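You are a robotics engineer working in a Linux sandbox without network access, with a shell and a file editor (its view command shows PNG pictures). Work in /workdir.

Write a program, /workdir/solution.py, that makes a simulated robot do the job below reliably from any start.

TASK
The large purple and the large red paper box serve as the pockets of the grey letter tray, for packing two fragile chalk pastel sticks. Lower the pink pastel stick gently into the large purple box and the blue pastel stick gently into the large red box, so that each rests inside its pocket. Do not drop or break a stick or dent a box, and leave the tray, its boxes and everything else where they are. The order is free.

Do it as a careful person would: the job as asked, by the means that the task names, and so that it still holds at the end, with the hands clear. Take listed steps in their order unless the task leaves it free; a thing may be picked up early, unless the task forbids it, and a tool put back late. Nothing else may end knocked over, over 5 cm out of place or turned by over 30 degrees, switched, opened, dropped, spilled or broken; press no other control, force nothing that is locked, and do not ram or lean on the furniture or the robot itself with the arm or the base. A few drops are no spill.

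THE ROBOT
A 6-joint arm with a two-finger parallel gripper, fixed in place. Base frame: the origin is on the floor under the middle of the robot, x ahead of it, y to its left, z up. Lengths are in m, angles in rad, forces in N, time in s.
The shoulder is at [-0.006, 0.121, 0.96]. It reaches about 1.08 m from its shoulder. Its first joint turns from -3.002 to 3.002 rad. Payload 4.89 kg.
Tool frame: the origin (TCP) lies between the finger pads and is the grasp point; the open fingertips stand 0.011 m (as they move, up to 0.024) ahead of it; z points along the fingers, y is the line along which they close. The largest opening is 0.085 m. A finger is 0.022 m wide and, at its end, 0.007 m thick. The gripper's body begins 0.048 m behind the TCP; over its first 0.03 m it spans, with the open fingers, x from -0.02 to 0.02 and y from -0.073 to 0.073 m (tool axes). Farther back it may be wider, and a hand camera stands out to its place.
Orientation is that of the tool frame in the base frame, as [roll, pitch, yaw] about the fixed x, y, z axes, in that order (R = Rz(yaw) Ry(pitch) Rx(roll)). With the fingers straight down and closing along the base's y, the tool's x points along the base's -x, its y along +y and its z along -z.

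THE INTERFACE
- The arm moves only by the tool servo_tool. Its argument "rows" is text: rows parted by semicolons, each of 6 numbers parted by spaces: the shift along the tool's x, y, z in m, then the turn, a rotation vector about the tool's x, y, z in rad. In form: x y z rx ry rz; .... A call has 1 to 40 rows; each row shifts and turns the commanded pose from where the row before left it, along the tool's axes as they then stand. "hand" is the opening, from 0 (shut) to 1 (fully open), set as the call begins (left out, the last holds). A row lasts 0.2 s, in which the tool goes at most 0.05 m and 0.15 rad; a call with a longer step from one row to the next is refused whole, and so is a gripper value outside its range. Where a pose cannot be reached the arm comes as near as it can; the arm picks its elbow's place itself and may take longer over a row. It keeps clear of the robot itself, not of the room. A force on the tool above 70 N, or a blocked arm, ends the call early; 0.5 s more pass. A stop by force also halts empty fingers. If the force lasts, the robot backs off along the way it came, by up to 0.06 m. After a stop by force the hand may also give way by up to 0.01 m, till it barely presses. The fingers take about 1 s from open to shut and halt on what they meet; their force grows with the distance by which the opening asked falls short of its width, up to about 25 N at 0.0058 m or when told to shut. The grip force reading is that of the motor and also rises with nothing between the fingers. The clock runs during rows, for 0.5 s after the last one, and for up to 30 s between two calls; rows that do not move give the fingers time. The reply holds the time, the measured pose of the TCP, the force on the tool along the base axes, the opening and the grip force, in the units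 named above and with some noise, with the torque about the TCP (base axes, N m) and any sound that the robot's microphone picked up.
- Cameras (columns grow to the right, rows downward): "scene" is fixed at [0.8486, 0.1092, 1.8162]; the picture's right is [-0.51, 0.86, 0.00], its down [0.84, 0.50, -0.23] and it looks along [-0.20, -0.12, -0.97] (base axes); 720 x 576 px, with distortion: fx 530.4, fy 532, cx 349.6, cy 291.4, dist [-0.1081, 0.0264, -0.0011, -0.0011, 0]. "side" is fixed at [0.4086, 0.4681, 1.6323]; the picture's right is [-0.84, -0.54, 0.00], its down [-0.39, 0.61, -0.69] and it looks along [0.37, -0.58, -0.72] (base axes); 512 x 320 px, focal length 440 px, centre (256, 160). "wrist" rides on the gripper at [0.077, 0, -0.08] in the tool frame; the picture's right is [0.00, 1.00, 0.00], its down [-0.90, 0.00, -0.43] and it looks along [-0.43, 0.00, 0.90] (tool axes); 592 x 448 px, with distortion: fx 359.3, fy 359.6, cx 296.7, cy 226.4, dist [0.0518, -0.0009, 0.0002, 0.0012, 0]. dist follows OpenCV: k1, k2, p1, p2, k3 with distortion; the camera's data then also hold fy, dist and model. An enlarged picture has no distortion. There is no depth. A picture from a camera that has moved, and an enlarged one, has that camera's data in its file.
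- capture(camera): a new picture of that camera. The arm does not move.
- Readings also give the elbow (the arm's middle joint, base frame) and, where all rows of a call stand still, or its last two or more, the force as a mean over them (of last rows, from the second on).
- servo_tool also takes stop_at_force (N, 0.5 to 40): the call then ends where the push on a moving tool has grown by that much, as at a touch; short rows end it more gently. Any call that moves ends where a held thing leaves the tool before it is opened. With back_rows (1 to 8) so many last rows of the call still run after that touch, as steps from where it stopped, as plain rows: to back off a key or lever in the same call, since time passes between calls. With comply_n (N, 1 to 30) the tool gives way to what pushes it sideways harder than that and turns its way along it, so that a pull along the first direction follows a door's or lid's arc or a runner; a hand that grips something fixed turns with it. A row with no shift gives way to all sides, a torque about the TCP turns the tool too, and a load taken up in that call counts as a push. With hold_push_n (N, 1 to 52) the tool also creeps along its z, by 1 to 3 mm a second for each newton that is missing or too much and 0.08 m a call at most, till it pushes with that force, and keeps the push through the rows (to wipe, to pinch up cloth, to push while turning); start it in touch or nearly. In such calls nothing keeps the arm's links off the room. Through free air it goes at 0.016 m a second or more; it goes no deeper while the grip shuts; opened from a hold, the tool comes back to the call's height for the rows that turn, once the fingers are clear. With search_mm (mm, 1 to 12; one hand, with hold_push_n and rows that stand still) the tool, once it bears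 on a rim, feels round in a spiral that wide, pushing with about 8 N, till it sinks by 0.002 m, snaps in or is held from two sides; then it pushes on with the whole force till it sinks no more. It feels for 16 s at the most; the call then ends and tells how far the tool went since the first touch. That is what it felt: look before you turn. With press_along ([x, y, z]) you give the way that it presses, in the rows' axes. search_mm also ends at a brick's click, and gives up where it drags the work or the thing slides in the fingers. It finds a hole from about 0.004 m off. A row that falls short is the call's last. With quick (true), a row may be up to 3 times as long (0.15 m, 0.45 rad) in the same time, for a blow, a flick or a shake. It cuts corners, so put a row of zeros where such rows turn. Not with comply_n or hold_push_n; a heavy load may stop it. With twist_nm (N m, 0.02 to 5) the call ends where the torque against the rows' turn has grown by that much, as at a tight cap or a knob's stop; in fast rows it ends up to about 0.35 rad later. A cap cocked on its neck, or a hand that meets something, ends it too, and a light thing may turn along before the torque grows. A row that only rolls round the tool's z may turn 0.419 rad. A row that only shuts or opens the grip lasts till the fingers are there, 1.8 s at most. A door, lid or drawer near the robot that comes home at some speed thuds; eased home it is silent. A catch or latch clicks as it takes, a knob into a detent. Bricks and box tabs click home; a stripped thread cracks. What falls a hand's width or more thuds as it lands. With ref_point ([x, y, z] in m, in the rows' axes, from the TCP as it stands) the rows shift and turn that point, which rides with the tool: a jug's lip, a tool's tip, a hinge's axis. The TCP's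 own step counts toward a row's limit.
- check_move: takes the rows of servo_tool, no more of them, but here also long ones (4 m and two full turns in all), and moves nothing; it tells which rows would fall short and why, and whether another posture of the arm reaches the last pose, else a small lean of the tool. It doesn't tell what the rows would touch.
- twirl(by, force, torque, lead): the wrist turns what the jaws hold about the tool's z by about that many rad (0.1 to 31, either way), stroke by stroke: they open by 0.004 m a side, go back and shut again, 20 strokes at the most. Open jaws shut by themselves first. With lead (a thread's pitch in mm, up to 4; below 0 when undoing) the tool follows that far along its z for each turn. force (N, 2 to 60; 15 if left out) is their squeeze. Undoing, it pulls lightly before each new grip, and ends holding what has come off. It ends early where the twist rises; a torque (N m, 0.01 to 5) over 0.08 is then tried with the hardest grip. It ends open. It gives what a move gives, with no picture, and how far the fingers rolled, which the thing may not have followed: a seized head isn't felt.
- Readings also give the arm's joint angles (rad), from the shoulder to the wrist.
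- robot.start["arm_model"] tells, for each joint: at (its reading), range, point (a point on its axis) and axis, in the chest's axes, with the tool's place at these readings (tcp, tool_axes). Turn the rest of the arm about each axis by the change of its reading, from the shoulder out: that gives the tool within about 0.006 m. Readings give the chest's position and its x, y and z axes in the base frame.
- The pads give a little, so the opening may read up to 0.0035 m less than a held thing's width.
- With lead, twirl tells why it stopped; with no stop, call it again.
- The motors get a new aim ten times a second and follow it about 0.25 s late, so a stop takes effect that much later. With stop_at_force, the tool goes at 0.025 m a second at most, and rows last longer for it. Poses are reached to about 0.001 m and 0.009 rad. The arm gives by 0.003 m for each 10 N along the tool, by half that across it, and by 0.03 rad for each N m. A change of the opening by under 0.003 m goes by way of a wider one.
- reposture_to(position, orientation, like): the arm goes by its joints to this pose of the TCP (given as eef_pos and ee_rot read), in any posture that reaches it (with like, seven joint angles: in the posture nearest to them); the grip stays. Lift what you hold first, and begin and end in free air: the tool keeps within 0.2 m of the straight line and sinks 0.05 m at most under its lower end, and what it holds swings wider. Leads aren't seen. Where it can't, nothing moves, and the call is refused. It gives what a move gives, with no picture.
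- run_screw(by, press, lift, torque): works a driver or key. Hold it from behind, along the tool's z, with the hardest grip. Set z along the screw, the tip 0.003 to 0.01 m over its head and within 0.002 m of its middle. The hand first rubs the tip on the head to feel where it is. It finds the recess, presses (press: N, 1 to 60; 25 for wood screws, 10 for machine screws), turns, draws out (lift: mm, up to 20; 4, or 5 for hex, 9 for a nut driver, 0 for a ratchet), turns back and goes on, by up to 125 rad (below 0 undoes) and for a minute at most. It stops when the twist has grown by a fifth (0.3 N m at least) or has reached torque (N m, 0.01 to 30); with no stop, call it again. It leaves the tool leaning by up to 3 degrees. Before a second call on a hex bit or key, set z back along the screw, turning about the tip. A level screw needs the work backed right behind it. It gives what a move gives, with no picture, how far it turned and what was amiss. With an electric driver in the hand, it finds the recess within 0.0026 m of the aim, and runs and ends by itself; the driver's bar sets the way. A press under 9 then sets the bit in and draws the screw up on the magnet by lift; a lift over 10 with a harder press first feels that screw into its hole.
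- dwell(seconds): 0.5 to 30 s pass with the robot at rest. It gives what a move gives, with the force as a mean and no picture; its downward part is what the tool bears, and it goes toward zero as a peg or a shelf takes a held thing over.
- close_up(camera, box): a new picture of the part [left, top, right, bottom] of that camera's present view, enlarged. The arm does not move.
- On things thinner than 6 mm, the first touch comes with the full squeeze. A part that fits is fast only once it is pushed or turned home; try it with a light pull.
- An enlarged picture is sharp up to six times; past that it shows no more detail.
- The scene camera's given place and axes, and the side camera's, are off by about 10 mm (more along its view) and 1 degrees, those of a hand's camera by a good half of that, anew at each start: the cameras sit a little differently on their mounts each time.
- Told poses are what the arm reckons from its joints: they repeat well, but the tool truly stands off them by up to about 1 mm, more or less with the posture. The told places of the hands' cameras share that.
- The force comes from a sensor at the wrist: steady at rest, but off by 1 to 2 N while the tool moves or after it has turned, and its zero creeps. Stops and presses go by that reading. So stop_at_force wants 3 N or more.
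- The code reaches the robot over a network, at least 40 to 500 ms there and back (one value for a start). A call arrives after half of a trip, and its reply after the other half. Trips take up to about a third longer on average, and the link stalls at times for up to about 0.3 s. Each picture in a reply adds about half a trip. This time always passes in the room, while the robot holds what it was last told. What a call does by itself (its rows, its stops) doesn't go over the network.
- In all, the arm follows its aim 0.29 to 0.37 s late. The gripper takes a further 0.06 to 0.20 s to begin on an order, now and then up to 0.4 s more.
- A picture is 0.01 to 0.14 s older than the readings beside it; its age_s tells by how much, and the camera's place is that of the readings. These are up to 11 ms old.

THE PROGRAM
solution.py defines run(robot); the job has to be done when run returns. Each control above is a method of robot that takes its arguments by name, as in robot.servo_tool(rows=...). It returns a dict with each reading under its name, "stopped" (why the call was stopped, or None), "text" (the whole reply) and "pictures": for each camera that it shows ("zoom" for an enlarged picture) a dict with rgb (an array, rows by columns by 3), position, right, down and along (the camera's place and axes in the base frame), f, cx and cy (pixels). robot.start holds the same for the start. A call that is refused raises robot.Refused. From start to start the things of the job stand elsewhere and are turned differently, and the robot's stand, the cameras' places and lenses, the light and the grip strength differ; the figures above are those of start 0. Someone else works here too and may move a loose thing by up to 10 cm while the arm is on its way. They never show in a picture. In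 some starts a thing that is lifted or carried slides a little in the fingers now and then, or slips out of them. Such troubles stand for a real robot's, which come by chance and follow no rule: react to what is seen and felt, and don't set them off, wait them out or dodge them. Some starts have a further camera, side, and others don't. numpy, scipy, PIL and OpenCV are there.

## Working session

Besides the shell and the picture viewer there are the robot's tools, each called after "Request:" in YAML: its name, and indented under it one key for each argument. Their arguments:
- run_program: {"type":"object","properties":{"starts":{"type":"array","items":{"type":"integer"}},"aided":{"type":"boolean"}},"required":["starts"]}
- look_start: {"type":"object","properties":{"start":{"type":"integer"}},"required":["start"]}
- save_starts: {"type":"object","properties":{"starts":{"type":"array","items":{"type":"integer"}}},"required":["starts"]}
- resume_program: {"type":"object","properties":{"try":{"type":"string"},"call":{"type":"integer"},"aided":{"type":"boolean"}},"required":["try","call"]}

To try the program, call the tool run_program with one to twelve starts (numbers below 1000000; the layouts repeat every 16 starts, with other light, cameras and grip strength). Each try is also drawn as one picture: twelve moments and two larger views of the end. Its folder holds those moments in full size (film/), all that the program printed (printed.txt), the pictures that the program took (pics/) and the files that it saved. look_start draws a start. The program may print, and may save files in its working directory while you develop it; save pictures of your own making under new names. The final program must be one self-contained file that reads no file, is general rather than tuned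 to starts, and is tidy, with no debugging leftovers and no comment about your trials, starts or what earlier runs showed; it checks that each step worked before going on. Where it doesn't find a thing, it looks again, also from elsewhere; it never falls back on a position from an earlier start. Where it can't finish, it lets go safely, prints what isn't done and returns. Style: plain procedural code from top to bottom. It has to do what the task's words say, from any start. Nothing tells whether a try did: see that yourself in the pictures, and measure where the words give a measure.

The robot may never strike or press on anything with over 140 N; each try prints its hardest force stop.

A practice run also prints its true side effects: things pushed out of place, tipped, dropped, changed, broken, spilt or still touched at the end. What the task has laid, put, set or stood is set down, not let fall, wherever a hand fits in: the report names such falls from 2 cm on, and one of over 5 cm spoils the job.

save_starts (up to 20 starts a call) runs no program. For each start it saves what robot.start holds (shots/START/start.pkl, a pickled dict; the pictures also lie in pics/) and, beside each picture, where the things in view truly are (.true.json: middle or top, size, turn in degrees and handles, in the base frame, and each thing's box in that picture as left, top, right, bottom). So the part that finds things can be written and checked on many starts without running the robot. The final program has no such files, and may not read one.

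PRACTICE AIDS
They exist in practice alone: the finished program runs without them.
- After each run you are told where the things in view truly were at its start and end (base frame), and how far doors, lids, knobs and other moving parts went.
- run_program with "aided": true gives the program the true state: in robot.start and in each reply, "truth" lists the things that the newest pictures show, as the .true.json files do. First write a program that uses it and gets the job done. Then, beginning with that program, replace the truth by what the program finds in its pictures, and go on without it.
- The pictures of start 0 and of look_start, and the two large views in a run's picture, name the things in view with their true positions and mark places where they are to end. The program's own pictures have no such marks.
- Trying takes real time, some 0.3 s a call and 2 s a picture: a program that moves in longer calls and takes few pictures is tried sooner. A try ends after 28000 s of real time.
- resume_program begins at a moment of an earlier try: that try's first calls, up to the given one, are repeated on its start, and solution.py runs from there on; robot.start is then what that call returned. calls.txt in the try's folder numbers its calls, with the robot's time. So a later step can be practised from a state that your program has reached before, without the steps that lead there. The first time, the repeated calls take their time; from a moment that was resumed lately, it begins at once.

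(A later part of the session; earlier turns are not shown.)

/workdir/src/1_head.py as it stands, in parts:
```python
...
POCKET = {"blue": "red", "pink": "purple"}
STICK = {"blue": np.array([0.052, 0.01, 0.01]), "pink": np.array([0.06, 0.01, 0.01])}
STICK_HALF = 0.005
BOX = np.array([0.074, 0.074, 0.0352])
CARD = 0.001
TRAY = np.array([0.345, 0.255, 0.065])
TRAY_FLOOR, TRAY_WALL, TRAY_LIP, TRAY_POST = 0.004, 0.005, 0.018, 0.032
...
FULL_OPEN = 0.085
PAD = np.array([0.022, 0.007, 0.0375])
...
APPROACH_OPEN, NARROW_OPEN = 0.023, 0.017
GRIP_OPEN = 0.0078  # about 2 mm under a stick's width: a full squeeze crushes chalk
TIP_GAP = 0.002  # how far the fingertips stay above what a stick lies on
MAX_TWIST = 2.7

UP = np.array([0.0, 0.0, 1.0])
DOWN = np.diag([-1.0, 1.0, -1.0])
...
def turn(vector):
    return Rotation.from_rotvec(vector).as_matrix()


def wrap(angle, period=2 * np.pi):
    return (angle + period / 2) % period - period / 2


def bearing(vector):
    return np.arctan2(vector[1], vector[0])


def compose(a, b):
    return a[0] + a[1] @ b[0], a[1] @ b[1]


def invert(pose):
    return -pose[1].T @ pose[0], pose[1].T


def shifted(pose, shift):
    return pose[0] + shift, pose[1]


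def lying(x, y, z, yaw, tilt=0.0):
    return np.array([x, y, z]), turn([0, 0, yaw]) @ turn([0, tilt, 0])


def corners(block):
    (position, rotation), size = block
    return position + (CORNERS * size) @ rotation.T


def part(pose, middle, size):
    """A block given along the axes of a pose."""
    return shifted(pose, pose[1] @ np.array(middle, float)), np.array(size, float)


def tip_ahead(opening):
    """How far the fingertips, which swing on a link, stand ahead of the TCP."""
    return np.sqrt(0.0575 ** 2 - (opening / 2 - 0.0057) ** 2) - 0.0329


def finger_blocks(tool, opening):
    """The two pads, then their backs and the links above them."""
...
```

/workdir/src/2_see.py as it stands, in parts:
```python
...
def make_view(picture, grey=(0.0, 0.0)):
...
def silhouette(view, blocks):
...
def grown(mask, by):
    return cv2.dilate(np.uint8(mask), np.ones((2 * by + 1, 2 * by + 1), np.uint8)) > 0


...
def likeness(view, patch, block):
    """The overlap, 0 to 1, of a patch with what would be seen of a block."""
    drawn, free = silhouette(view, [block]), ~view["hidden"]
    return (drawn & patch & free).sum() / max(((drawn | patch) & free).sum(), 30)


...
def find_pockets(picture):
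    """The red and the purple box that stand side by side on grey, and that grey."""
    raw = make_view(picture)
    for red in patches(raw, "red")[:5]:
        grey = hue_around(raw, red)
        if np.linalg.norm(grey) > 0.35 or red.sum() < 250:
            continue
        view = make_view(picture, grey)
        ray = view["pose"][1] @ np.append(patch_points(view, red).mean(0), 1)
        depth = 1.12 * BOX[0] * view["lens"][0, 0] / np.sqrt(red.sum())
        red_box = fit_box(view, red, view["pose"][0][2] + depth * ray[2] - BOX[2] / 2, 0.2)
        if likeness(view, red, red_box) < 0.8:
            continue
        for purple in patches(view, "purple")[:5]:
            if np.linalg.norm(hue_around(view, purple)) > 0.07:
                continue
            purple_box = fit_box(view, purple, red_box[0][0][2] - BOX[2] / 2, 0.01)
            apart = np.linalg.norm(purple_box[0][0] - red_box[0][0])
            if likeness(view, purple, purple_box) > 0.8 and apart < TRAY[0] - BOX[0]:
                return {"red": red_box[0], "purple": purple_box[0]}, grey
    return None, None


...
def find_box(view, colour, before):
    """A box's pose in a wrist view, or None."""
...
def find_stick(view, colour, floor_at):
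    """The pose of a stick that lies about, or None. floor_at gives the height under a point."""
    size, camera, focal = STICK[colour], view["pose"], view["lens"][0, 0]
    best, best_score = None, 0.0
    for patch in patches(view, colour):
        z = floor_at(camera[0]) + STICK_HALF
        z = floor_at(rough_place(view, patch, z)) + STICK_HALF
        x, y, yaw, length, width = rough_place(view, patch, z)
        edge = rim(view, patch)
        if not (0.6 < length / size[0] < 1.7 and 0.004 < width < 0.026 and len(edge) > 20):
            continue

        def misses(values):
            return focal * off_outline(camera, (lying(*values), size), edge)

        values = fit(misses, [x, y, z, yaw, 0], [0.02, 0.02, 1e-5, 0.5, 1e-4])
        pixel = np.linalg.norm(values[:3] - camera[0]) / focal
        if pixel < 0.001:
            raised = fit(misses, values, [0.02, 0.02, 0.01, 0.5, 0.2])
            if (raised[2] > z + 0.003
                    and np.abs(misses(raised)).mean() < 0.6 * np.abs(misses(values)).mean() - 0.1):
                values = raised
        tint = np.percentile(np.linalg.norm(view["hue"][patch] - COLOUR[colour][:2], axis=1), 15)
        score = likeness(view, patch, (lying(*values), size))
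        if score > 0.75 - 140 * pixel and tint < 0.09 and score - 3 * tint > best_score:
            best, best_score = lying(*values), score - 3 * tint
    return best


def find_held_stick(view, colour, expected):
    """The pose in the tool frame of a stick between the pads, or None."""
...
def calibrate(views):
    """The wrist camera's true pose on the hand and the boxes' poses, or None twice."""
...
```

View /workdir/view/scenes.png

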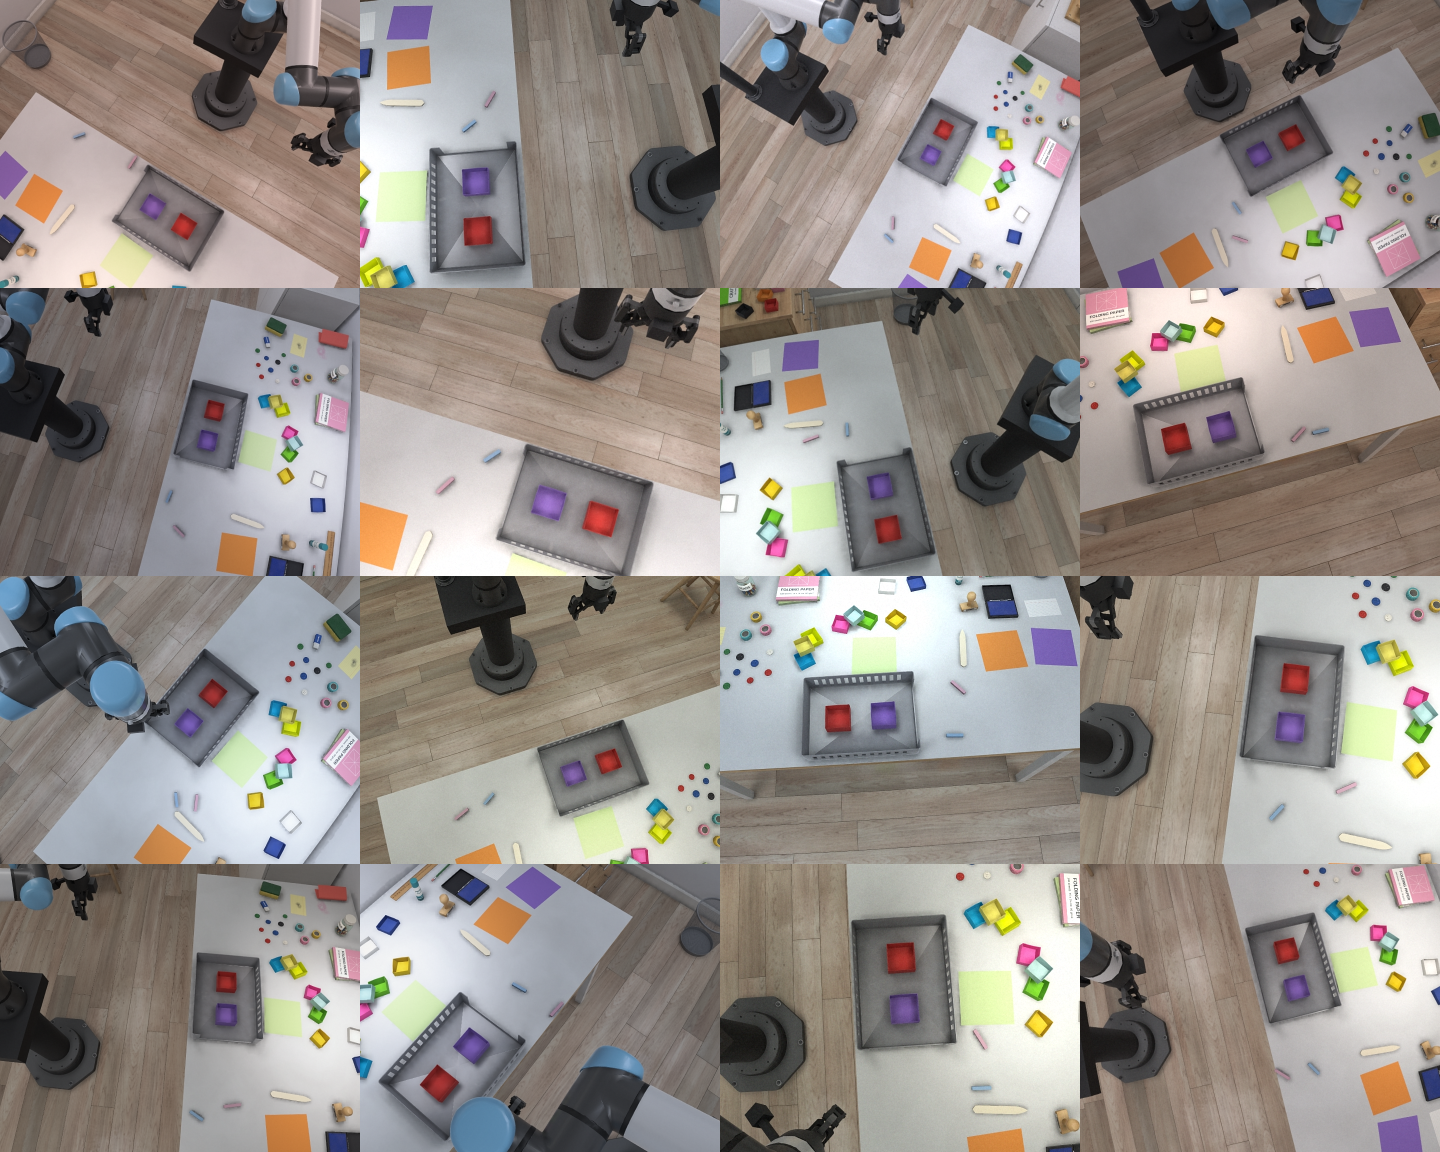

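```bash
cd /workdir && python - <<'E'
import re
h=open('src/1_head.py').read()
h=h.replace('''TIP_GAP = 0.002  # how far the fingertips stay above what a stick lies on
MAX_TWIST = 2.7
''','''TIP_GAP = 0.0025  # how far the fingertips stay above what a stick lies on

# The arm: where its first two axes cross, its wrist's offsets and its limits.
ARM_ROOT = np.array([0.06, 0.0, 0.96])
HAND_LENGTH, WRIST_LINK, WRIST_SIDE = 0.242, 0.1, 0.134
MAX_STRETCH, MAX_TWIST = 0.81, 2.7
NEAREST, FARTHEST = 0.4, 1.15

# Heights (m), mean speeds (m/s) and forces (N).
HOVER, LIFT, CARRY = 0.1, 0.03, BOX[2] + 0.011
FAST, SLOW, CREEP = 0.15, 0.07, 0.007
BUMP, TOUCH = 3.5, 0.9
''')
h=h.replace('''def wrap(angle, period=2 * np.pi):
    return (angle + period / 2) % period - period / 2
''','''def turn_of(rotation):
    return Rotation.from_matrix(rotation).as_rotvec()


def unit(vector):
    return vector / np.linalg.norm(vector)


def apart(a, b):
    """The level distance between two points."""
    return np.hypot(a[0] - b[0], a[1] - b[1])
''')
open('src/1_head.py','w').write(h)
s=open('src/2_see.py').read()
s=s.replace('''            apart = np.linalg.norm(purple_box[0][0] - red_box[0][0])
            if likeness(view, purple, purple_box) > 0.8 and apart < TRAY[0] - BOX[0]:
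''','''            if (likeness(view, purple, purple_box) > 0.8
                    and apart(purple_box[0][0], red_box[0][0]) < TRAY[0] - BOX[0]):
''')
s=s.replace('''        if not (0.6 < length / size[0] < 1.7 and 0.004 < width < 0.026 and len(edge) > 20):
''','''        if not (0.6 < length / size[0] < 1.7 and 0.004 < width < 0.026 and len(edge) > 20
                and NEAREST < apart((x, y), ARM_ROOT) < FARTHEST):
''')
s=s.replace('''    return (drawn & patch & free).sum() / max(((drawn | patch) & free).sum(), 30)
''','''    return max((drawn & seen & free).sum() / max(((drawn | seen) & free).sum(), 30)
               for seen in (patch, grown(patch, 1)))
''')
open('src/2_see.py','w').write(s)
E
cat > src/3_plan.py <<'E'

# ---------------------------------------------------------------- planning

def posture(tool):
    """How far the arm stretches for a tool pose, and how far its last joint is twisted."""
    along, heading = tool[1][:, 2], -tool[1][:, 0]
    wrist = tool[0] - HAND_LENGTH * along - ARM_ROOT
    swing = bearing(wrist) - np.arcsin(min(WRIST_SIDE / np.hypot(*wrist[:2]), 1))
    sideways = np.array([-np.sin(swing), np.cos(swing), 0])
    link = unit(np.cross(along, sideways))
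    return (np.linalg.norm(wrist - WRIST_LINK * link - WRIST_SIDE * sideways),
            np.arctan2(heading @ np.cross(link, along), heading @ link))


def reachable(tool):
    stretch, twist = posture(tool)
    return stretch < MAX_STRETCH and abs(twist) < MAX_TWIST


def way(start, goal, speed):
    """Poses, one a row, that ease along a straight line and keep the last joint in its range."""
    first, last = posture(start)[1], posture(goal)[1]
    plain = start[1] @ turn(first * UP)
    shift, change = goal[0] - start[0], turn_of(plain.T @ goal[1] @ turn(last * UP))
    count = 1 + int(max(np.linalg.norm(shift) / (0.2 * speed),
                        (np.linalg.norm(change) + abs(last - first)) / 0.09))
    return [(start[0] + share * shift,
             plain @ turn(share * change) @ turn(-(first + share * (last - first)) * UP))
            for share in (1 - np.cos(np.linspace(0, np.pi, count + 1)[1:])) / 2]


def viewpoint(place, distance, twist):
    """A tool pose that shows a place to the wrist camera, leaning no more than reach asks for."""
    outward = place - ARM_ROOT
    upright = turn((bearing(outward) + twist) * UP) @ DOWN
    for lean in np.arange(0, 0.8, 0.04):
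        rotation = turn(lean * unit(np.cross(outward, UP))) @ upright
        tool = place + rotation @ [0.45 * (distance - 0.13), 0, -distance], rotation
        if reachable(tool):
            return tool
    return None


def lookouts():
    """High tool poses round the robot's front. Each also clears another part of the fixed views."""
    return [compose((ARM_ROOT, turn(angle * UP)), (np.array([0.5, 0, 0.14]), DOWN))
            for angle in (0.0, 0.6, 1.2, -0.6)]


def within(pose, size, point):
    return all(np.abs((point[:2] - pose[0][:2]) @ pose[1][:2, :2]) < size[:2] / 2)


def floor_at(job, point):
    return job["table"] + within(job["tray"], TRAY, point) * (TRAY_FLOOR + CARD)


def walls(pose, size, thickness):
    """The four walls of an open box, the one at the end of its x axis first."""
    return [part(pose, side * axis * (size - thickness) / 2, size - axis * (size - thickness))
            for axis in np.eye(3)[:2] for side in (1, -1)]


def obstacles(job, colour):
    """What must not be touched while the stick of this colour is handled."""
    (front, _), *blocks = walls(job["tray"], TRAY, TRAY_WALL)
    blocks.append(part(front, [0, 0, (TRAY_LIP - TRAY[2]) / 2], [TRAY_WALL, TRAY[1], TRAY_LIP]))
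    for side in (-1, 1):
        blocks.append(part(front, [0, side * (TRAY[1] - TRAY_POST) / 2, 0],
                           [TRAY_WALL, TRAY_POST, TRAY[2]]))
    for box in job["boxes"].values():
        blocks += walls(box, BOX, CARD)
    return blocks + [(pose, STICK[other]) for other, pose in job["sticks"].items()
                     if other != colour]


def hand_blocks(tool, opening):
    camera = compose(tool, (np.array([0.077, 0, -0.08]), turn([0, -0.445, 0])))
    return finger_blocks(tool, opening) + [part(tool, [0, 0, -0.063], [0.04, 0.146, 0.03]),
                                           part(tool, [0, 0, -0.178], [0.09, 0.13, 0.2]),
                                           part(camera, [0, 0, -0.012], [0.06, 0.06, 0.045])]


def clearance(blocks, others):
    """The narrowest gap between two sets of blocks, by their separating axes."""
    middles = [np.array([pose[0] for pose, _ in group]) for group in (blocks, others)]
    halves = [np.array([(pose[1] * size / 2).T for pose, size in group])
              for group in (blocks, others)]
    edges = np.concatenate(np.broadcast_arrays(halves[0][:, None], halves[1][None]), axis=2)
    first, second = np.triu_indices(6, 1)
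    axes = np.cross(edges[:, :, first], edges[:, :, second])
    axes /= np.linalg.norm(axes, axis=-1, keepdims=True) + 1e-15
    distance = np.abs(axes @ (middles[0][:, None] - middles[1])[..., None])[..., 0]
    return (distance - np.abs(axes @ edges.swapaxes(2, 3)).sum(-1)).max(-1).min()


def moving_blocks(job, colour, tool, opening):
    load = [(compose(tool, job["held"]), STICK[colour])] if job["held"] else []
    return hand_blocks(tool, opening) + load


def ranked(job, colour, options, opening):
    """Of (cost, tool pose) options, the poses that can be reached from above, best first."""
    around, twist, usable = obstacles(job, colour), posture(job["aim"])[1], []
    for cost, tool in options:
        if not (reachable(tool) and reachable(shifted(tool, HOVER * UP))):
            continue
        lowest = min(corners(block)[:, 2].min() for block in hand_blocks(tool, opening))
        gap = clearance(moving_blocks(job, colour, tool, opening), around)
        if gap > 0.002 and lowest > floor_at(job, tool[0]) - 0.001:
            cost += 150 * max(0.009 - gap, 0) + 0.1 * abs(posture(tool)[1] - twist)
            usable.append((cost, tool))
    return [tool for _, tool in sorted(usable, key=lambda option: option[0])]


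def grasps(stick, opening, favourite):
    """Ways to pinch a stick, as (cost, tool pose); favourite is the best place along it."""
    options = []
    for flip, roll, pitch, along in itertools.product(
            (0, np.pi), (0, -0.12, 0.12, -0.24, 0.24), np.linspace(-0.7, 0.7, 15),
            (0, -0.012, 0.012)):
        corner = (PAD[0] / 2 * abs(np.sin(pitch)) + (opening / 2 + PAD[1]) * abs(np.sin(roll)))
        tips = compose((stick[0], stick[1] @ turn(flip * UP) @ DOWN @ turn([roll, 0, 0])),
                       ([along, 0, STICK_HALF - TIP_GAP - corner], turn([0, pitch, 0])))
        options.append((2 * abs(pitch) + 8 * abs(roll) + 40 * abs(along - favourite),
                        shifted(tips, -tip_ahead(opening) * tips[1][:, 2])))
    return options


def layings(job, place, yaw):
    """Ways to lay the held stick flat at a place, as (cost, tool pose)."""
    middle = np.array([place[0], place[1], floor_at(job, place) + STICK_HALF])
    options = []
    for eighth, along, tilt in itertools.product(range(8), np.linspace(-0.012, 0.012, 7),
                                                 (0, -0.06, 0.06)):
        stick = compose((middle, turn((yaw + eighth * np.pi / 4) * UP) @ DOWN),
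                        ([along, 0, -0.03 * abs(tilt)], turn([0, tilt, 0])))
        options.append((20 * abs(along) + 15 * abs(tilt), compose(stick, invert(job["held"]))))
    return options


def route(job, colour, options):
    """A clear way to above the best laying, low and through the tray's open end, or None."""
    around, start = obstacles(job, colour), job["aim"]
    lifted = shifted(start, max(LIFT - ground_gap(job, colour), 0) * UP)
    gate = job["tray"][0] + job["tray"][1][:, 0] * (TRAY[0] / 2 + 0.03)
    for goal in ranked(job, colour, options, NARROW_OPEN)[:12]:
        over = shifted(goal, CARRY * UP)
        if apart(start[0], goal[0]) < 0.01:
            lifted = shifted(start, (over[0][2] - start[0][2]) * UP)
        stops = [lifted, over]
        if within(job["tray"], TRAY, start[0]) != within(job["tray"], TRAY, goal[0]):
            stops.insert(1, (np.append(gate[:2], over[0][2]), over[1]))
        for extra in np.arange(0, 0.055, 0.01):
            raised = [shifted(stop, extra * UP) for stop in stops]
            poses = [pose for a, b in zip(raised, raised[1:]) for pose in way(a, b, SLOW)]
            if all(reachable(pose)
                   and clearance(moving_blocks(job, colour, pose, 2 * STICK_HALF), around) > 0.008
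                   for pose in poses):
                return way(start, raised[0], SLOW / 2) + poses
    return None


def ground_gap(job, colour):
    """How far the held stick hangs above the floor under it."""
    stick = compose(job["aim"], job["held"])
    return corners((stick, STICK[colour]))[:, 2].min() - floor_at(job, stick[0])


# ---------------------------------------------------------------- moving

def measured(job):
    return (np.array(job["now"]["eef_pos"], float),
            Rotation.from_euler("xyz", job["now"]["ee_rot"]).as_matrix())


def follow(job, poses, **options):
    """Send the tool through poses and let it settle. False if it was stopped on the way."""
    rows = []
    for before, pose in zip([job["aim"]] + poses, poses):
        shift, rotation = compose(invert(before), pose)
        rows.append(" ".join(f"{value:.6f}" for value in (*shift, *turn_of(rotation))))
    rows += ["0 0 0 0 0 0"] * 3
    for first in range(0, len(rows), 40):
        job["now"] = job["robot"].servo_tool(rows="; ".join(rows[first:first + 40]), **options)
        if job["now"]["stopped"]:
            job["aim"] = measured(job)
            return False
    # Rows count from the commanded pose, so half of each miss is made up for by the next move.
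    job["aim"] = shifted(poses[-1], (measured(job)[0] - poses[-1][0]) / 2)
    return True


def move(job, goal, speed, **options):
    return follow(job, way(job["aim"], goal, speed), **options)


def set_hand(job, opening):
    follow(job, [job["aim"]], hand=opening / FULL_OPEN)


def gripping(job):
    return 0.009 < job["now"]["grip_width"] < 0.015 and job["now"]["finger_force"] > 1.5


def rise(job):
    """Straight up, until the hand is well above the tray."""
    lack = job["table"] + HOVER + 0.02 - job["aim"][0][2]
    return lack < 0.005 or move(job, shifted(job["aim"], lack * UP), SLOW / 2)


def travel(job, goal, **options):
    return goal is not None and rise(job) and move(job, goal, FAST, **options)

E
cat > src/4_task.py <<'E'

# ---------------------------------------------------------------- looking

def take_picture(job, camera):
    return job["robot"].capture(camera=camera)["pictures"][camera]


def middle_of(boxes):
    return (boxes["red"][0] + boxes["purple"][0]) / 2


def search_tray(job):
    """The rough middle of the two boxes, from any camera, or None."""
    for lookout in [None] + lookouts():
        travel(job, lookout)
        for camera in job["fixed"] + ["wrist"]:
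            boxes, _ = find_pockets(take_picture(job, camera))
            if boxes:
                return middle_of(boxes)
    return None


def survey_view(job):
    picture = take_picture(job, "wrist")
    boxes, grey = find_pockets(picture)
    if boxes:
        job["grey"] = grey
    view = dict(make_view(picture, job["grey"]), tool=measured(job), boxes=boxes)
    view["hidden"] = grown(silhouette(view, finger_blocks(view["tool"], FULL_OPEN)), 35)
    return view


def survey(job):
    """Find the boxes, calibrate the wrist camera on them, and place tray and table by them."""
    set_hand(job, FULL_OPEN)
    middle = search_tray(job)
    if middle is None:
        return False
    views = [survey_view(job)]
    for distance, twist in ((0.22, 0), (0.15, 0.9), (0.15, -0.9), (0.18, -0.45), (0.15, 0),
                            (0.18, 0.45), (0.22, 1.3), (0.27, 0), (0.22, -1.3)):
        travel(job, viewpoint(middle, distance, twist))
        views.append(survey_view(job))
        if views[-1]["boxes"]:
            middle = middle_of(views[-1]["boxes"])
        job["mount"], job["boxes"] = calibrate(views)
        if job["boxes"]:
            x, y, z = middle_of(job["boxes"])
            job["table"] = z - BOX[2] / 2 - TRAY_FLOOR
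            open_end = job["boxes"]["purple"][0] - job["boxes"]["red"][0]
            job["tray"] = lying(x, y, job["table"] + TRAY[2] / 2, bearing(open_end))
            return True
    return False


def glance(job, picture):
    """The sticks that a fixed camera's picture shows, roughly placed with the help of the boxes."""
    boxes, grey = find_pockets(picture)
    if not boxes:
        return {}
    view = make_view(picture, grey)
    view["pose"] = shifted(view["pose"], middle_of(job["boxes"]) - middle_of(boxes))
    return sticks_in(job, view)


def sticks_in(job, view):
    found = {colour: find_stick(view, colour, lambda point: floor_at(job, point))
             for colour in STICK}
    return {colour: pose for colour, pose in found.items() if pose}


def wrist_view(job):
    view = dict(make_view(take_picture(job, "wrist"), job["grey"]), tool=measured(job))
    view["pose"] = compose(view["tool"], job["mount"])
    fingers = finger_blocks(view["tool"], job["now"]["grip_width"])
    view["hidden"] = grown(silhouette(view, fingers), 4)
    return view


def note_box(job, view, colour):
    """Measure a box anew if the hand is over it. True if it was seen."""
    if apart(view["tool"][0], job["boxes"][colour][0]) > 0.08:
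        return False
    box = find_box(view, colour, job["boxes"][colour])
    if box is None or apart(box[0], job["boxes"][colour][0]) > 0.12:
        return False
    job["boxes"][colour] = box
    return True


def look(job):
    """Note what the wrist camera shows, and return the sticks among it."""
    view = wrist_view(job)
    for colour in POCKET.values():
        note_box(job, view, colour)
    seen = sticks_in(job, view)
    job["sticks"].update(seen)
    return seen


def inspect(job, colour, stick):
    """Look for a stick from above where it is thought to lie. True if it was seen."""
    place = np.append(stick[0][:2], job["table"])
    for distance, twist in ((0.17, 0), (0.26, 1.2), (0.26, -1.2)):
        travel(job, viewpoint(place, distance, twist), hand=APPROACH_OPEN / FULL_OPEN)
        if colour in look(job):
            return True
    return False


def locate(job, colour):
    """Find a stick: first where it was last seen, then with every camera from elsewhere."""
    if colour in job["sticks"] and inspect(job, colour, job["sticks"][colour]):
        return True
    for lookout in lookouts():
        travel(job, lookout)
        for camera in job["fixed"] + ["wrist"]:
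            seen = look(job) if camera == "wrist" else glance(job, take_picture(job, camera))
            if colour in seen and inspect(job, colour, seen[colour]):
                return True
    return False


def check_hold(job, colour):
    """Measure how the stick sits in the fingers. Returns the view, or None if it doesn't."""
    if not gripping(job):
        return None
    view = wrist_view(job)
    held = find_held_stick(view, colour, job["held"])
    if held is None:
        return None
    job["held"] = held
    view["hidden"] |= grown(silhouette(view, [(compose(view["tool"], held), STICK[colour])]), 4)
    return view


def in_pocket(job, colour):
    box, points = job["boxes"][POCKET[colour]], corners((job["sticks"][colour], STICK[colour]))
    return (all(within(box, BOX + 0.006, point) for point in points)
            and points[:, 2].max() < box[0][2] + BOX[2] / 2)


# ---------------------------------------------------------------- the job

def straddle(job, colour, grasp, opening):
    """Bring the open fingers down round a stick, watching that it stays where it is."""
    if not travel(job, shifted(grasp, HOVER * UP), hand=opening / FULL_OPEN):
        return False
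    for height in (0.045, 0.018, 0.013):
        before, now = job["sticks"][colour], look(job).get(colour)
        if now is None:
            return False
        turned = np.arctan(np.tan(bearing(now[1][:, 0]) - bearing(before[1][:, 0])))
        if np.linalg.norm(now[0] - before[0]) > 0.008 or abs(turned) > 0.15:
            return False
        grasp = compose((now[0], turn(turned * UP)), shifted(grasp, -before[0]))
        if (clearance(hand_blocks(grasp, opening), obstacles(job, colour)) < 0.001
                or not move(job, shifted(grasp, height * UP), SLOW / 2)):
            return False
    if move(job, grasp, CREEP / 2, stop_at_force=BUMP):
        return True
    on_floor = job["aim"][0][2] - grasp[0][2] < TIP_GAP
    return on_floor and move(job, shifted(job["aim"], TIP_GAP * UP), CREEP)


def pick(job, colour, attempt):
    """Pinch a stick lightly and lift it a little. Later attempts vary the grasp."""
    favourite = (0, 0, 0, 0.012, -0.012)[attempt % 5]
    for opening in (APPROACH_OPEN, NARROW_OPEN) if attempt < 2 else (NARROW_OPEN,):
        choice = ranked(job, colour, grasps(job["sticks"][colour], opening, favourite), opening)
        if choice:
            break
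    if not (choice and straddle(job, colour, choice[0], opening)):
        return False
    for squeeze in (GRIP_OPEN, GRIP_OPEN - 0.0006):
        set_hand(job, squeeze)
        if gripping(job):
            (x, _, z), rotation = compose(invert(measured(job)), job["sticks"][colour])
            pitch = np.arctan(-rotation[2, 0] / rotation[0, 0])
            job["held"] = np.array([x, 0, z]), turn([0, pitch, 0])
            return move(job, shifted(job["aim"], LIFT * UP), SLOW / 3)
    set_hand(job, opening)
    return False


def lower(job, colour):
    """Lower the held stick straight down, at last in tiny steps. True once it is felt to rest."""
    drop = max(ground_gap(job, colour) - 0.004, 0)
    if not move(job, shifted(job["aim"], -drop * UP), CREEP, stop_at_force=BUMP):
        return False
    free = job["now"]["mean force"][2]
    for _ in range(18):
        if not follow(job, [shifted(job["aim"], -0.0007 * UP)]):
            return False
        if job["now"]["mean force"][2] - free > TOUCH:
            return True
    return False


def lay_in_pocket(job, colour):
    """Carry the held stick over its box, measure both once more, and lower it in."""
    pocket = POCKET[colour]
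    for _ in range(6):
        view = check_hold(job, colour)
        if view is None:
            return False
        seen, box = note_box(job, view, pocket), job["boxes"][pocket]
        poses = route(job, colour, layings(job, box[0], bearing(box[1][:, 0])))
        if poses is None:
            return False
        arrived = seen and apart(poses[-1][0], job["aim"][0]) < 0.01
        if follow(job, poses) and arrived and lower(job, colour):
            return True
    return False


def lay_aside(job, colour):
    """Lay the held stick on the table before the tray, where it is easily taken anew."""
    options = []
    for distance in (0.09, 0.15):
        place = job["tray"][0] + job["tray"][1][:, 0] * (TRAY[0] / 2 + distance)
        options += layings(job, place, bearing(place - ARM_ROOT))
    poses = route(job, colour, options)
    if poses is None or follow(job, poses):
        lower(job, colour)


def let_go(job, colour, resting):
    """Free the hand of a stick; one that doesn't rest yet is laid aside first."""
    if job["held"]:
        if not resting and gripping(job):
            lay_aside(job, colour)
        job["sticks"][colour], job["held"] = compose(job["aim"], job["held"]), None
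        set_hand(job, NARROW_OPEN)


def pack(job, colour):
    """Get a stick into its pocket. True once it is seen to lie there."""
    for attempt in range(ATTEMPTS + 1):
        if not locate(job, colour):
            return False
        if in_pocket(job, colour):
            return True
        resting = False
        try:
            if attempt < ATTEMPTS:
                resting = pick(job, colour, attempt) and lay_in_pocket(job, colour)
        finally:
            let_go(job, colour, resting)
    return False


def run(robot):
    job = {"robot": robot, "now": robot.start, "grey": (0.0, 0.0), "table": -np.inf,
           "fixed": [camera for camera in ("scene", "side") if camera in robot.start["pictures"]],
           "sticks": {}, "held": None}
    job["aim"] = measured(job)
    packed = dict.fromkeys(POCKET, False)
    try:
        if survey(job):
            job["sticks"] = glance(job, robot.start["pictures"]["scene"])
            # The second round checks that the first round's work still holds.
            for colour in list(POCKET) * 2:
                packed[colour] = pack(job, colour)
        else:
            print("The two large boxes could not be found and measured.")
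    except robot.Refused as refusal:
        print("The robot refused a call:", refusal)
    rise(job)
    for colour, pocket in POCKET.items():
        if packed[colour]:
            print(f"Done: the {colour} stick lies in the {pocket} box.")
        else:
            print(f"Not done: the {colour} stick was not seen to lie in the {pocket} box.")
E
sed -i 's/^BUMP, TOUCH = 3.5, 0.9$/BUMP, TOUCH = 3.5, 0.9\nATTEMPTS = 6/' src/1_head.py
cat > src/9_dev.py <<'E'


# ---- dev trace
import time as _time, pickle as _pickle, traceback as _tb
_T = []; _L = []; _J = {}
def _f(v):
    if isinstance(v, dict) and 'robot' in v: return ''
    if isinstance(v, dict) and 'rgb' in v: return 'view'
    if isinstance(v, dict): return '{' + ' '.join(k + ':' + _f(x) for k, x in v.items()) + '}'
    if isinstance(v, tuple) and len(v) == 2 and getattr(v[1], 'shape', 0) == (3, 3):
        return '<%.1f %.1f %.1f y%.1f t%.1f r%.1f>' % (*(np.array(v[0]) * 1e3), np.degrees(bearing(v[1][:, 0])), np.degrees(np.arcsin(np.clip(v[1][2, 0],-1,1))), np.degrees(np.arcsin(np.clip(v[1][2, 1],-1,1))))
    if isinstance(v, list): return '[%d: %s]' % (len(v), _f(v[0]) + '..' + _f(v[-1]) if v else '')
    if isinstance(v, tuple): return '(' + ' '.join(_f(x) for x in v) + ')'
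    return str(v)
def _wrap(name):
    fn = globals()[name]
    def g(*a, **k):
        if isinstance(a[0], dict) and 'robot' in a[0]: _J['job'] = a[0]
        t = _time.process_time(); r = fn(*a, **k)
        _T.append('%s %s -> %s (%.1fs)' % (name, ' '.join(x for x in a if isinstance(x, str)), _f(r), _time.process_time() - t))
        return r
    globals()[name] = g
for _n in 'search_tray calibrate glance look inspect locate find_held_stick find_box ranked route straddle pick lower lay_in_pocket lay_aside in_pocket pack'.split(): _wrap(_n)
class _R:
    def __init__(s, r): s.r = r; s.start = r.start; s.Refused = r.Refused; s.n = 0
    def capture(s, **k):
        r = s.r.capture(**k); s.n += 1; j = _J.get('job', {})
        _L.append((s.n, k['camera'], r['pictures'][k['camera']], _pickle.loads(_pickle.dumps({a: b for a, b in j.items() if a != 'robot'}))))
        _T.append('  #%d cap %s %s' % (s.n, k['camera'], ' '.join('%s %s y%s t%s' % (t['name'][:4], t['centre'], t['yaw'], t['tilt']) for t in r.get('truth', []) if 'pastel' in t['name']))); return r
    def servo_tool(s, **k):
        r = s.r.servo_tool(**k); s.n += 1
        _T.append('  #%d t%.1f n%d %s p%s F%s w%.4f f%.1f %s %s' % (s.n, r['clock'], k['rows'].count(';') + 1, {a: round(b, 3) for a, b in k.items() if a != 'rows'} or '', r['eef_pos'], r.get('mean force'), r['grip_width'], r['finger_force'], 'STOP ' + r['stopped'] if r['stopped'] else '', ' '.join('SOUND ' + l for l in r['text'].split('\n') if 'sound' in l.lower() or 'heard' in l.lower())))
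        return r
    def __getattr__(s, n): return getattr(s.r, n)
_run = run
def run(robot):
    try: _run(_R(robot))
    except Exception: _T.append(_tb.format_exc()); print(_T[-1])
    finally:
        open('trace.txt', 'w').write('\n'.join(_T) + '\n'); _pickle.dump(_L, open('log.pkl', 'wb'))
E
cat > build.sh <<'E'
#!/bin/sh
cd /workdir
cat src/1_head.py src/2_see.py src/3_plan.py src/4_task.py > lib.py
cat lib.py "$@" > solution.py
python -c "import solution"
E
chmod +x build.sh; ./build.sh src/9_dev.py; wc solution.py lib.py; ls runs/003_start1; df -h /workdir | tail -1
```

```text
  944  4927 40468 solution.py
  904  4560 37844 lib.py
 1848  9487 78312 total
calls.txt
film
film.png
log.pkl
pics
printed.txt
solution.py
/dev/vda        252G  2.1G   80G   3% /
```

Request:
run_program:
  starts: [100,106]

```text
start 100: the program ran to its end; ended at 172 s after 77 calls; force stops 0; side effects: none; picture: runs/011_start100/film.png
truly, at the start (base frame, m): pink pastel stick middle [0.863, -0.407, 0.755], turned -30.0 degrees; purple large paper box middle [0.89, -0.02, 0.772], turned -90.0 degrees; blue pastel stick middle [0.79, -0.285, 0.755], turned -98.0 degrees; red large paper box middle [0.89, 0.12, 0.772], turned -90.0 degrees; letter tray middle [0.89, 0.05, 0.782], turned 0.0 degrees
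truly, at the end (base frame, m): pink pastel stick middle [0.891, -0.02, 0.76], turned -45.0 degrees; purple large paper box middle [0.89, -0.02, 0.772], turned -90.0 degrees; blue pastel stick middle [0.891, 0.121, 0.76], turned -90.0 degrees; red large paper box middle [0.89, 0.12, 0.772], turned -90.0 degrees; letter tray middle [0.89, 0.05, 0.782], turned 0.0 degrees; pale green paper sheet middle [1.12, 0.0, 0.751], its own corners [[1.048, 0.078, 0.752], [1.042, -0.072, 0.754], [1.191, -0.078, 0.75], [1.198, 0.072, 0.75]], 100% lying open; blue paper box middle [1.116, 0.233, 0.763], turned -64.0 degrees; pale yellow paper box middle [1.152, 0.231, 0.788], turned -65.0 degrees; bone folder middle [1.13, -0.305, 0.753], turned -6.0 degrees; pale teal paper box middle [1.261, 0.062, 0.788], turned -48.0 degrees; golden yellow paper box middle [1.255, -0.082, 0.763], turned -135.0 degrees; green paper box middle [1.259, 0.018, 0.763], turned -121.0 degrees; neon yellow paper box middle [1.195, 0.212, 0.763], turned -62.0 degrees; hot pink paper box middle [1.248, 0.109, 0.763], turned -107.0 degrees
Done: the blue stick lies in the red box.
Done: the pink stick lies in the purple box.

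start 106: the program ran to its end; ended at 170 s after 78 calls; force stops 0; side effects: none; picture: runs/011_start106/film.png
truly, at the start (base frame, m): pink pastel stick middle [0.98, -0.218, 0.755], turned 40.0 degrees; purple large paper box middle [0.89, 0.03, 0.772], turned -90.0 degrees; blue pastel stick middle [0.817, -0.186, 0.755], turned -94.0 degrees; red large paper box middle [0.89, 0.17, 0.772], turned -90.0 degrees
truly, at the end (base frame, m): pink pastel stick middle [0.889, 0.03, 0.76], turned 45.0 degrees; purple large paper box middle [0.89, 0.03, 0.772], turned -90.0 degrees; blue pastel stick middle [0.89, 0.17, 0.76], turned -45.0 degrees; red large paper box middle [0.89, 0.17, 0.772], turned -90.0 degrees; letter tray middle [0.89, 0.1, 0.782], turned 0.0 degrees; pale green paper sheet middle [1.12, 0.05, 0.751], its own corners [[1.048, 0.128, 0.752], [1.042, -0.022, 0.754], [1.191, -0.028, 0.75], [1.198, 0.122, 0.75]], 100% lying open; blue paper box middle [1.116, 0.283, 0.763], turned -64.0 degrees; pale yellow paper box middle [1.152, 0.281, 0.788], turned -65.0 degrees; bone folder middle [1.13, -0.255, 0.753], turned -6.0 degrees; pale teal paper box middle [1.261, 0.112, 0.788], turned -48.0 degrees; golden yellow paper box middle [1.255, -0.032, 0.763], turned -135.0 degrees; green paper box middle [1.259, 0.068, 0.763], turned -121.0 degrees; neon yellow paper box middle [1.195, 0.262, 0.763], turned -62.0 degrees; hot pink paper box middle [1.248, 0.159, 0.763], turned -107.0 degrees
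truly, parts that move: ink pad lid turns from 0 (shut) to 180 (open) degrees: 180 at the start, 180 to 180 on the way, 180 at the end
Done: the blue stick lies in the red box.
Done: the pink stick lies in the purple box.
```

```bash
cd /workdir && cut -c1-190 runs/011_start106/trace.txt
```

```text
  #1 t1.6 n4 {'hand': 1.0} p[0.5603, 0.0075, 1.0616] F[0.11, 0.11, 0.0] w0.0853 f0.1  
  #2 cap scene 
search_tray  -> [0.89040329 0.09530726 0.77400614] (0.1s)
  #3 cap wrist 
  #4 t5.8 n14  p[0.8499, 0.0907, 0.9938] F[0.17, -0.23, -0.09] w0.0853 f0.0  
  #5 cap wrist 
calibrate  -> (None None) (0.0s)
  #6 t9.7 n14  p[0.8849, 0.0937, 0.9231] F[0.29, -2.21, 0.5] w0.0853 f0.1  
  #7 cap wrist 
calibrate  -> (<73.2 4.3 -80.5 y90.2 t0.9 r-25.0> {red:<890.1 170.0 771.7 y-0.1 t0.0 r0.0> purple:<889.7 29.5 771.7 y179.7 t0.0 r0.0>}) (0.2s)
glance  -> {blue:<813.3 -189.1 755.1 y85.7 t-0.0 r0.0> pink:<978.5 -222.3 755.1 y40.1 t0.0 r0.0>} (0.1s)
  #8 t14.8 n18 {'hand': 0.271} p[0.7958, -0.1846, 0.92] F[0.15, 0.63, -0.38] w0.0224 f0.0  
  #9 cap wrist 
look  -> {blue:<816.1 -186.0 755.1 y86.3 t0.0 r0.0> pink:<979.5 -217.8 755.1 y40.4 t0.0 r0.0>} (0.1s)
inspect blue -> True (0.1s)
locate blue -> True (0.1s)
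in_pocket blue -> False (0.0s)
ranked blue -> [387: <816.1 -186.0 776.9 y86.3 t0.0 r-0.0>..<824.4 -158.8 781.9 y-82.3 t38.7 r13.8>] (0.4s)
  #10 t20.1 n19 {'hand': 0.271} p[0.8164, -0.1866, 0.8767] F[0.16, 3.18, -0.8] w0.0224 f0.0  
  #11 cap wrist 
look  -> {blue:<816.5 -185.5 755.1 y85.8 t0.0 r0.0> pink:<973.4 -222.5 755.1 y39.5 t0.0 r0.0>} (0.1s)
  #12 t23.5 n11  p[0.8162, -0.1857, 0.8217] F[0.5, 3.36, -0.45] w0.0224 f0.0  
  #13 cap wrist 
look  -> {blue:<810.6 -282.7 755.1 y86.1 t0.0 r0.0>} (0.1s)
straddle blue -> False (0.2s)
pick blue -> False (0.5s)
  #14 t26.6 n10  p[0.8162, -0.1857, 0.8702] F[0.41, 3.04, -1.09] w0.0224 f0.0  
  #15 t31.4 n20 {'hand': 0.271} p[0.7941, -0.2765, 0.9205] F[0.05, 0.89, -0.42] w0.0224 f0.1  
  #16 cap wrist 
look  -> {blue:<810.5 -283.8 755.1 y86.3 t-0.0 r0.0> pink:<980.1 -217.9 755.1 y40.3 t0.0 r0.0>} (0.1s)
inspect blue -> True (0.1s)
locate blue -> True (0.1s)
in_pocket blue -> False (0.0s)
ranked blue -> [426: <810.5 -283.8 776.9 y86.3 t-0.0 r0.0>..<802.1 -310.9 781.9 y-82.4 t-38.7 r-13.8>] (0.4s)
  #17 t36.5 n18 {'hand': 0.271} p[0.8102, -0.2837, 0.8773] F[0.28, 3.54, -0.75] w0.0224 f0.0  
  #18 cap wrist 
look  -> {blue:<810.7 -284.1 755.1 y86.2 t0.0 r0.0>} (0.0s)
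  #19 t39.8 n11  p[0.8105, -0.2835, 0.8217] F[0.75, 3.39, -1.12] w0.0224 f0.1  
  #20 cap wrist 
look  -> {blue:<810.9 -283.1 755.1 y86.0 t0.0 r0.0>} (0.1s)
  #21 t42.3 n7  p[0.8105, -0.2838, 0.795] F[0.31, 3.52, -0.78] w0.0224 f0.0  
  #22 cap wrist 
look  -> {blue:<810.7 -283.8 755.1 y86.1 t0.0 r0.0>} (0.1s)
  #23 t44.2 n4  p[0.8106, -0.2836, 0.7898] F[0.4, 3.24, -0.82] w0.0224 f0.1  
  #24 t49.4 n22 {'stop_at_force': 3.5} p[0.8111, -0.2838, 0.7776] F[-0.02, -0.17, 0.11] w0.0224 f0.1  
straddle blue -> True (0.2s)
  #25 t51.4 n4 {'hand': 0.092} p[0.811, -0.2838, 0.7766] F[-0.04, -0.41, 0.29] w0.0099 f5.0  
  #26 t54.2 n10  p[0.811, -0.2835, 0.8068] F[-0.24, -0.61, -0.4] w0.0099 f4.7  
pick blue -> True (0.6s)
  #27 cap wrist 
find_held_stick blue -> <-0.4 0.1 22.5 y0.0 t-1.3 r0.0> (0.0s)
ranked blue -> [111: <889.4 170.5 782.7 y134.9 t-1.3 r0.0>..<900.2 160.0 784.4 y-45.1 t-4.7 r0.0>] (0.1s)
route blue -> [36: <811.0 -283.7 808.3 y86.1 t-0.0 r-0.0>..<889.4 170.5 828.9 y134.9 t-1.3 r-0.0>] (0.1s)
  #28 t63.2 n39  p[0.8887, 0.1704, 0.8291] F[-0.39, -1.98, 0.31] w0.0099 f4.7  
  #29 cap wrist 
find_held_stick blue -> <-0.9 0.1 23.1 y0.0 t-0.6 r0.0> (0.0s)
find_box red -> <889.5 169.9 771.7 y89.8 t0.0 r0.0> (0.0s)
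ranked blue -> [111: <888.7 170.6 783.2 y134.8 t-0.6 r0.0>..<899.8 159.6 784.9 y-45.2 t-4.1 r0.0>] (0.1s)
route blue -> [2: <889.0 170.5 829.4 y134.9 t-1.3 r-0.0>..<888.7 170.6 829.4 y134.8 t-0.6 r-0.0>] (0.1s)
  #30 t65.4 n5  p[0.8888, 0.1706, 0.83] F[-0.22, -1.69, 0.61] w0.0099 f5.6  
  #31 t73.0 n34 {'stop_at_force': 3.5} p[0.889, 0.1702, 0.787] F[-0.06, 0.1, -0.11] w0.0099 f5.2  
  #32 t74.6 n4  p[0.889, 0.1702, 0.7873] F[0.1, -0.37, -0.29] w0.0099 f4.7  
  #33 t76.2 n4  p[0.8892, 0.1702, 0.7863] F[-0.01, -0.16, -0.25] w0.0099 f5.0  
  #34 t77.8 n4  p[0.8893, 0.1701, 0.7855] F[0.28, -0.14, -0.29] w0.0099 f4.9  
  #35 t79.4 n4  p[0.8891, 0.1701, 0.7841] F[0.29, 0.0, -0.09] w0.0099 f4.9  
  #36 t81.0 n4  p[0.8891, 0.1701, 0.7841] F[0.23, -0.06, 0.03] w0.0099 f4.8  
  #37 t82.5 n4  p[0.8892, 0.1702, 0.7833] F[0.37, -0.21, -0.2] w0.0099 f4.7  
  #38 t84.1 n4  p[0.8891, 0.1703, 0.7824] F[0.11, -0.32, 0.0] w0.0099 f4.5  
  #39 t85.8 n4  p[0.8891, 0.1703, 0.7824] F[0.0, -0.21, 0.13] w0.0099 f5.1  
  #40 t87.4 n4  p[0.8892, 0.1703, 0.782] F[0.37, -0.23, 1.57] w0.0099 f4.6  
lower blue -> True (0.0s)
lay_in_pocket blue -> True (0.4s)
  #41 t89.2 n4 {'hand': 0.2} p[0.8892, 0.1702, 0.7808] F[-0.05, 0.25, 0.38] w0.0167 f0.0  
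  #42 t93.2 n16  p[0.8891, 0.1701, 0.8698] F[-0.1, 0.0, -0.29] w0.0167 f0.1  
  #43 t97.0 n15 {'hand': 0.271} p[0.8723, 0.1656, 0.9202] F[0.03, -2.22, -0.03] w0.0228 f0.0  
  #44 cap wrist 
find_box red -> <889.7 170.1 771.8 y179.9 t0.0 r0.0> (0.0s)
look  -> {blue:<891.2 169.6 760.1 y139.0 t0.0 r0.0>} (0.1s)
inspect blue -> True (0.1s)
locate blue -> True (0.1s)
in_pocket blue -> True (0.0s)
pack blue -> True (1.8s)
  #45 t101.3 n16 {'hand': 0.271} p[0.9492, -0.2104, 0.9179] F[-0.29, -0.87, 0.2] w0.0228 f0.0  
  #46 cap wrist 
look  -> {pink:<979.9 -217.4 755.1 y40.1 t-0.0 r0.0>} (0.1s)
inspect pink -> True (0.1s)
locate pink -> True (0.1s)
in_pocket pink -> False (0.0s)
ranked pink -> [148: <974.4 -222.0 779.1 y-139.9 t-17.2 r0.0>..<981.3 -224.7 781.9 y28.7 t38.7 r-13.8>] (0.1s)
  #47 t105.9 n17 {'hand': 0.271} p[0.9743, -0.2223, 0.8798] F[-1.13, -2.95, 0.35] w0.0228 f0.0  
  #48 cap wrist 
look  -> {pink:<979.5 -218.2 755.1 y40.3 t-0.0 r0.0>} (0.1s)
  #49 t109.2 n11  p[0.9738, -0.2222, 0.8241] F[-0.85, -2.77, 0.6] w0.0228 f0.0  
  #50 cap wrist 
look  -> {pink:<979.3 -218.2 755.1 y40.4 t-0.0 r0.0>} (0.1s)
  #51 t111.7 n7  p[0.974, -0.2225, 0.797] F[-1.05, -2.99, 0.64] w0.0228 f0.1  
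  #52 cap wrist 
look  -> {pink:<979.3 -218.4 755.1 y40.4 t-0.0 r0.0>} (0.1s)
  #53 t113.6 n4  p[0.9741, -0.2239, 0.7921] F[-1.12, -2.83, 0.69] w0.0228 f0.1  
  #54 t118.8 n22 {'stop_at_force': 3.5} p[0.9742, -0.2237, 0.7793] F[0.3, -0.2, -0.22] w0.0228 f0.0  
straddle pink -> True (0.2s)
  #55 t120.8 n4 {'hand': 0.092} p[0.9742, -0.2237, 0.7793] F[0.16, -0.14, -0.14] w0.0099 f4.8  
  #56 t123.6 n10  p[0.9737, -0.2233, 0.8083] F[-0.03, -0.56, -0.91] w0.0099 f4.4  
pick pink -> True (0.4s)
  #57 cap wrist 
find_held_stick pink -> <-0.2 0.1 26.3 y0.0 t-18.1 r0.0> (0.0s)
ranked pink -> [57: <883.9 23.6 785.1 y-135.3 t-18.1 r0.0>..<888.1 28.0 786.4 y44.7 t-21.5 r0.0>] (0.1s)
route pink -> [22: <973.9 -223.4 810.7 y-139.6 t-17.2 r0.0>..<883.9 23.6 831.3 y-135.3 t-18.1 r0.0>] (0.1s)
  #58 t129.8 n25  p[0.8837, 0.0239, 0.8315] F[0.25, -0.83, -0.2] w0.0099 f4.6  
  #59 cap wrist 
find_held_stick pink -> <-0.5 0.1 27.0 y0.0 t-17.6 r0.0> (0.0s)
find_box purple -> <889.3 29.5 771.7 y179.5 t0.0 r0.0> (0.0s)
ranked pink -> [57: <883.2 23.3 785.7 y-135.5 t-17.6 r0.0>..<888.0 28.3 787.0 y44.5 t-21.1 r0.0>] (0.1s)
route pink -> [2: <883.8 23.7 831.9 y-135.3 t-18.1 r0.0>..<883.2 23.3 831.9 y-135.5 t-17.6 r0.0>] (0.1s)
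  #60 t132.1 n5  p[0.8831, 0.0234, 0.832] F[0.02, -0.55, -0.5] w0.0099 f5.0  
  #61 t139.7 n34 {'stop_at_force': 3.5} p[0.8834, 0.0241, 0.79] F[0.03, 0.23, 0.08] w0.0099 f3.8  
  #62 t141.3 n4  p[0.8834, 0.0241, 0.79] F[-0.04, 0.23, 0.21] w0.0099 f4.5  
  #63 t142.9 n4  p[0.8835, 0.0241, 0.7887] F[-0.14, 0.15, 0.68] w0.0099 f3.8  
  #64 t144.5 n4  p[0.8833, 0.0243, 0.7879] F[-0.05, 0.18, 0.55] w0.0099 f4.4  
  #65 t146.1 n4  p[0.8834, 0.0241, 0.7866] F[0.0, 0.03, 0.23] w0.0099 f4.2  
  #66 t147.7 n4  p[0.8834, 0.0242, 0.7867] F[0.11, 0.09, 0.22] w0.0099 f4.5  
  #67 t149.3 n4  p[0.8834, 0.0244, 0.7858] F[0.21, 0.3, 0.1] w0.0099 f4.5  
  #68 t150.9 n4  p[0.8835, 0.0242, 0.7849] F[0.1, -0.12, 0.15] w0.0099 f4.8  
  #69 t152.5 n4  p[0.8835, 0.0242, 0.7849] F[0.12, 0.02, 0.22] w0.0099 f4.5  
  #70 t154.1 n4  p[0.8836, 0.0242, 0.7844] F[0.15, 0.42, 1.51] w0.0099 f4.6  
lower pink -> True (0.0s)
lay_in_pocket pink -> True (0.3s)
  #71 t155.9 n4 {'hand': 0.2} p[0.8835, 0.0245, 0.7833] F[0.31, 0.28, 0.65] w0.0167 f0.1  
  #72 t159.9 n16  p[0.8837, 0.024, 0.8696] F[0.2, 0.03, 0.2] w0.0167 f0.0  
  #73 t163.9 n16 {'hand': 0.271} p[0.8723, 0.0299, 0.9201] F[1.06, 1.23, -0.31] w0.0228 f0.0  
  #74 cap wrist 
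find_box purple -> <889.4 29.8 771.8 y-0.1 t0.0 r0.0> (0.0s)
look  -> {pink:<890.5 30.1 760.1 y41.6 t-0.0 r0.0>} (0.1s)
inspect pink -> True (0.2s)
locate pink -> True (0.2s)
in_pocket pink -> True (0.0s)
pack pink -> True (0.9s)
  #75 t166.7 n8 {'hand': 0.271} p[0.8741, 0.1663, 0.9205] F[1.09, 0.96, -0.2] w0.0228 f0.0  
  #76 cap wrist 
find_box red -> <889.9 170.0 771.8 y179.9 t0.0 r0.0> (0.0s)
look  -> {blue:<891.3 169.6 760.1 y138.9 t0.0 r0.0> pink:<890.2 27.8 760.1 y52.1 t-0.0 r0.0>} (0.2s)
inspect blue -> True (0.2s)
locate blue -> True (0.2s)
in_pocket blue -> True (0.0s)
pack blue -> True (0.2s)
  #77 t169.5 n8 {'hand': 0.271} p[0.8719, 0.0269, 0.9199] F[1.08, 1.14, 0.08] w0.0228 f0.0  
  #78 cap wrist 
find_box purple -> <889.4 29.5 771.8 y-0.2 t0.0 r0.0> (0.0s)
look  -> {pink:<890.6 29.9 760.1 y41.5 t-0.0 r0.0>} (0.1s)
inspect pink -> True (0.1s)
locate pink -> True (0.1s)
in_pocket pink -> True (0.0s)
pack pink -> True (0.1s)
```

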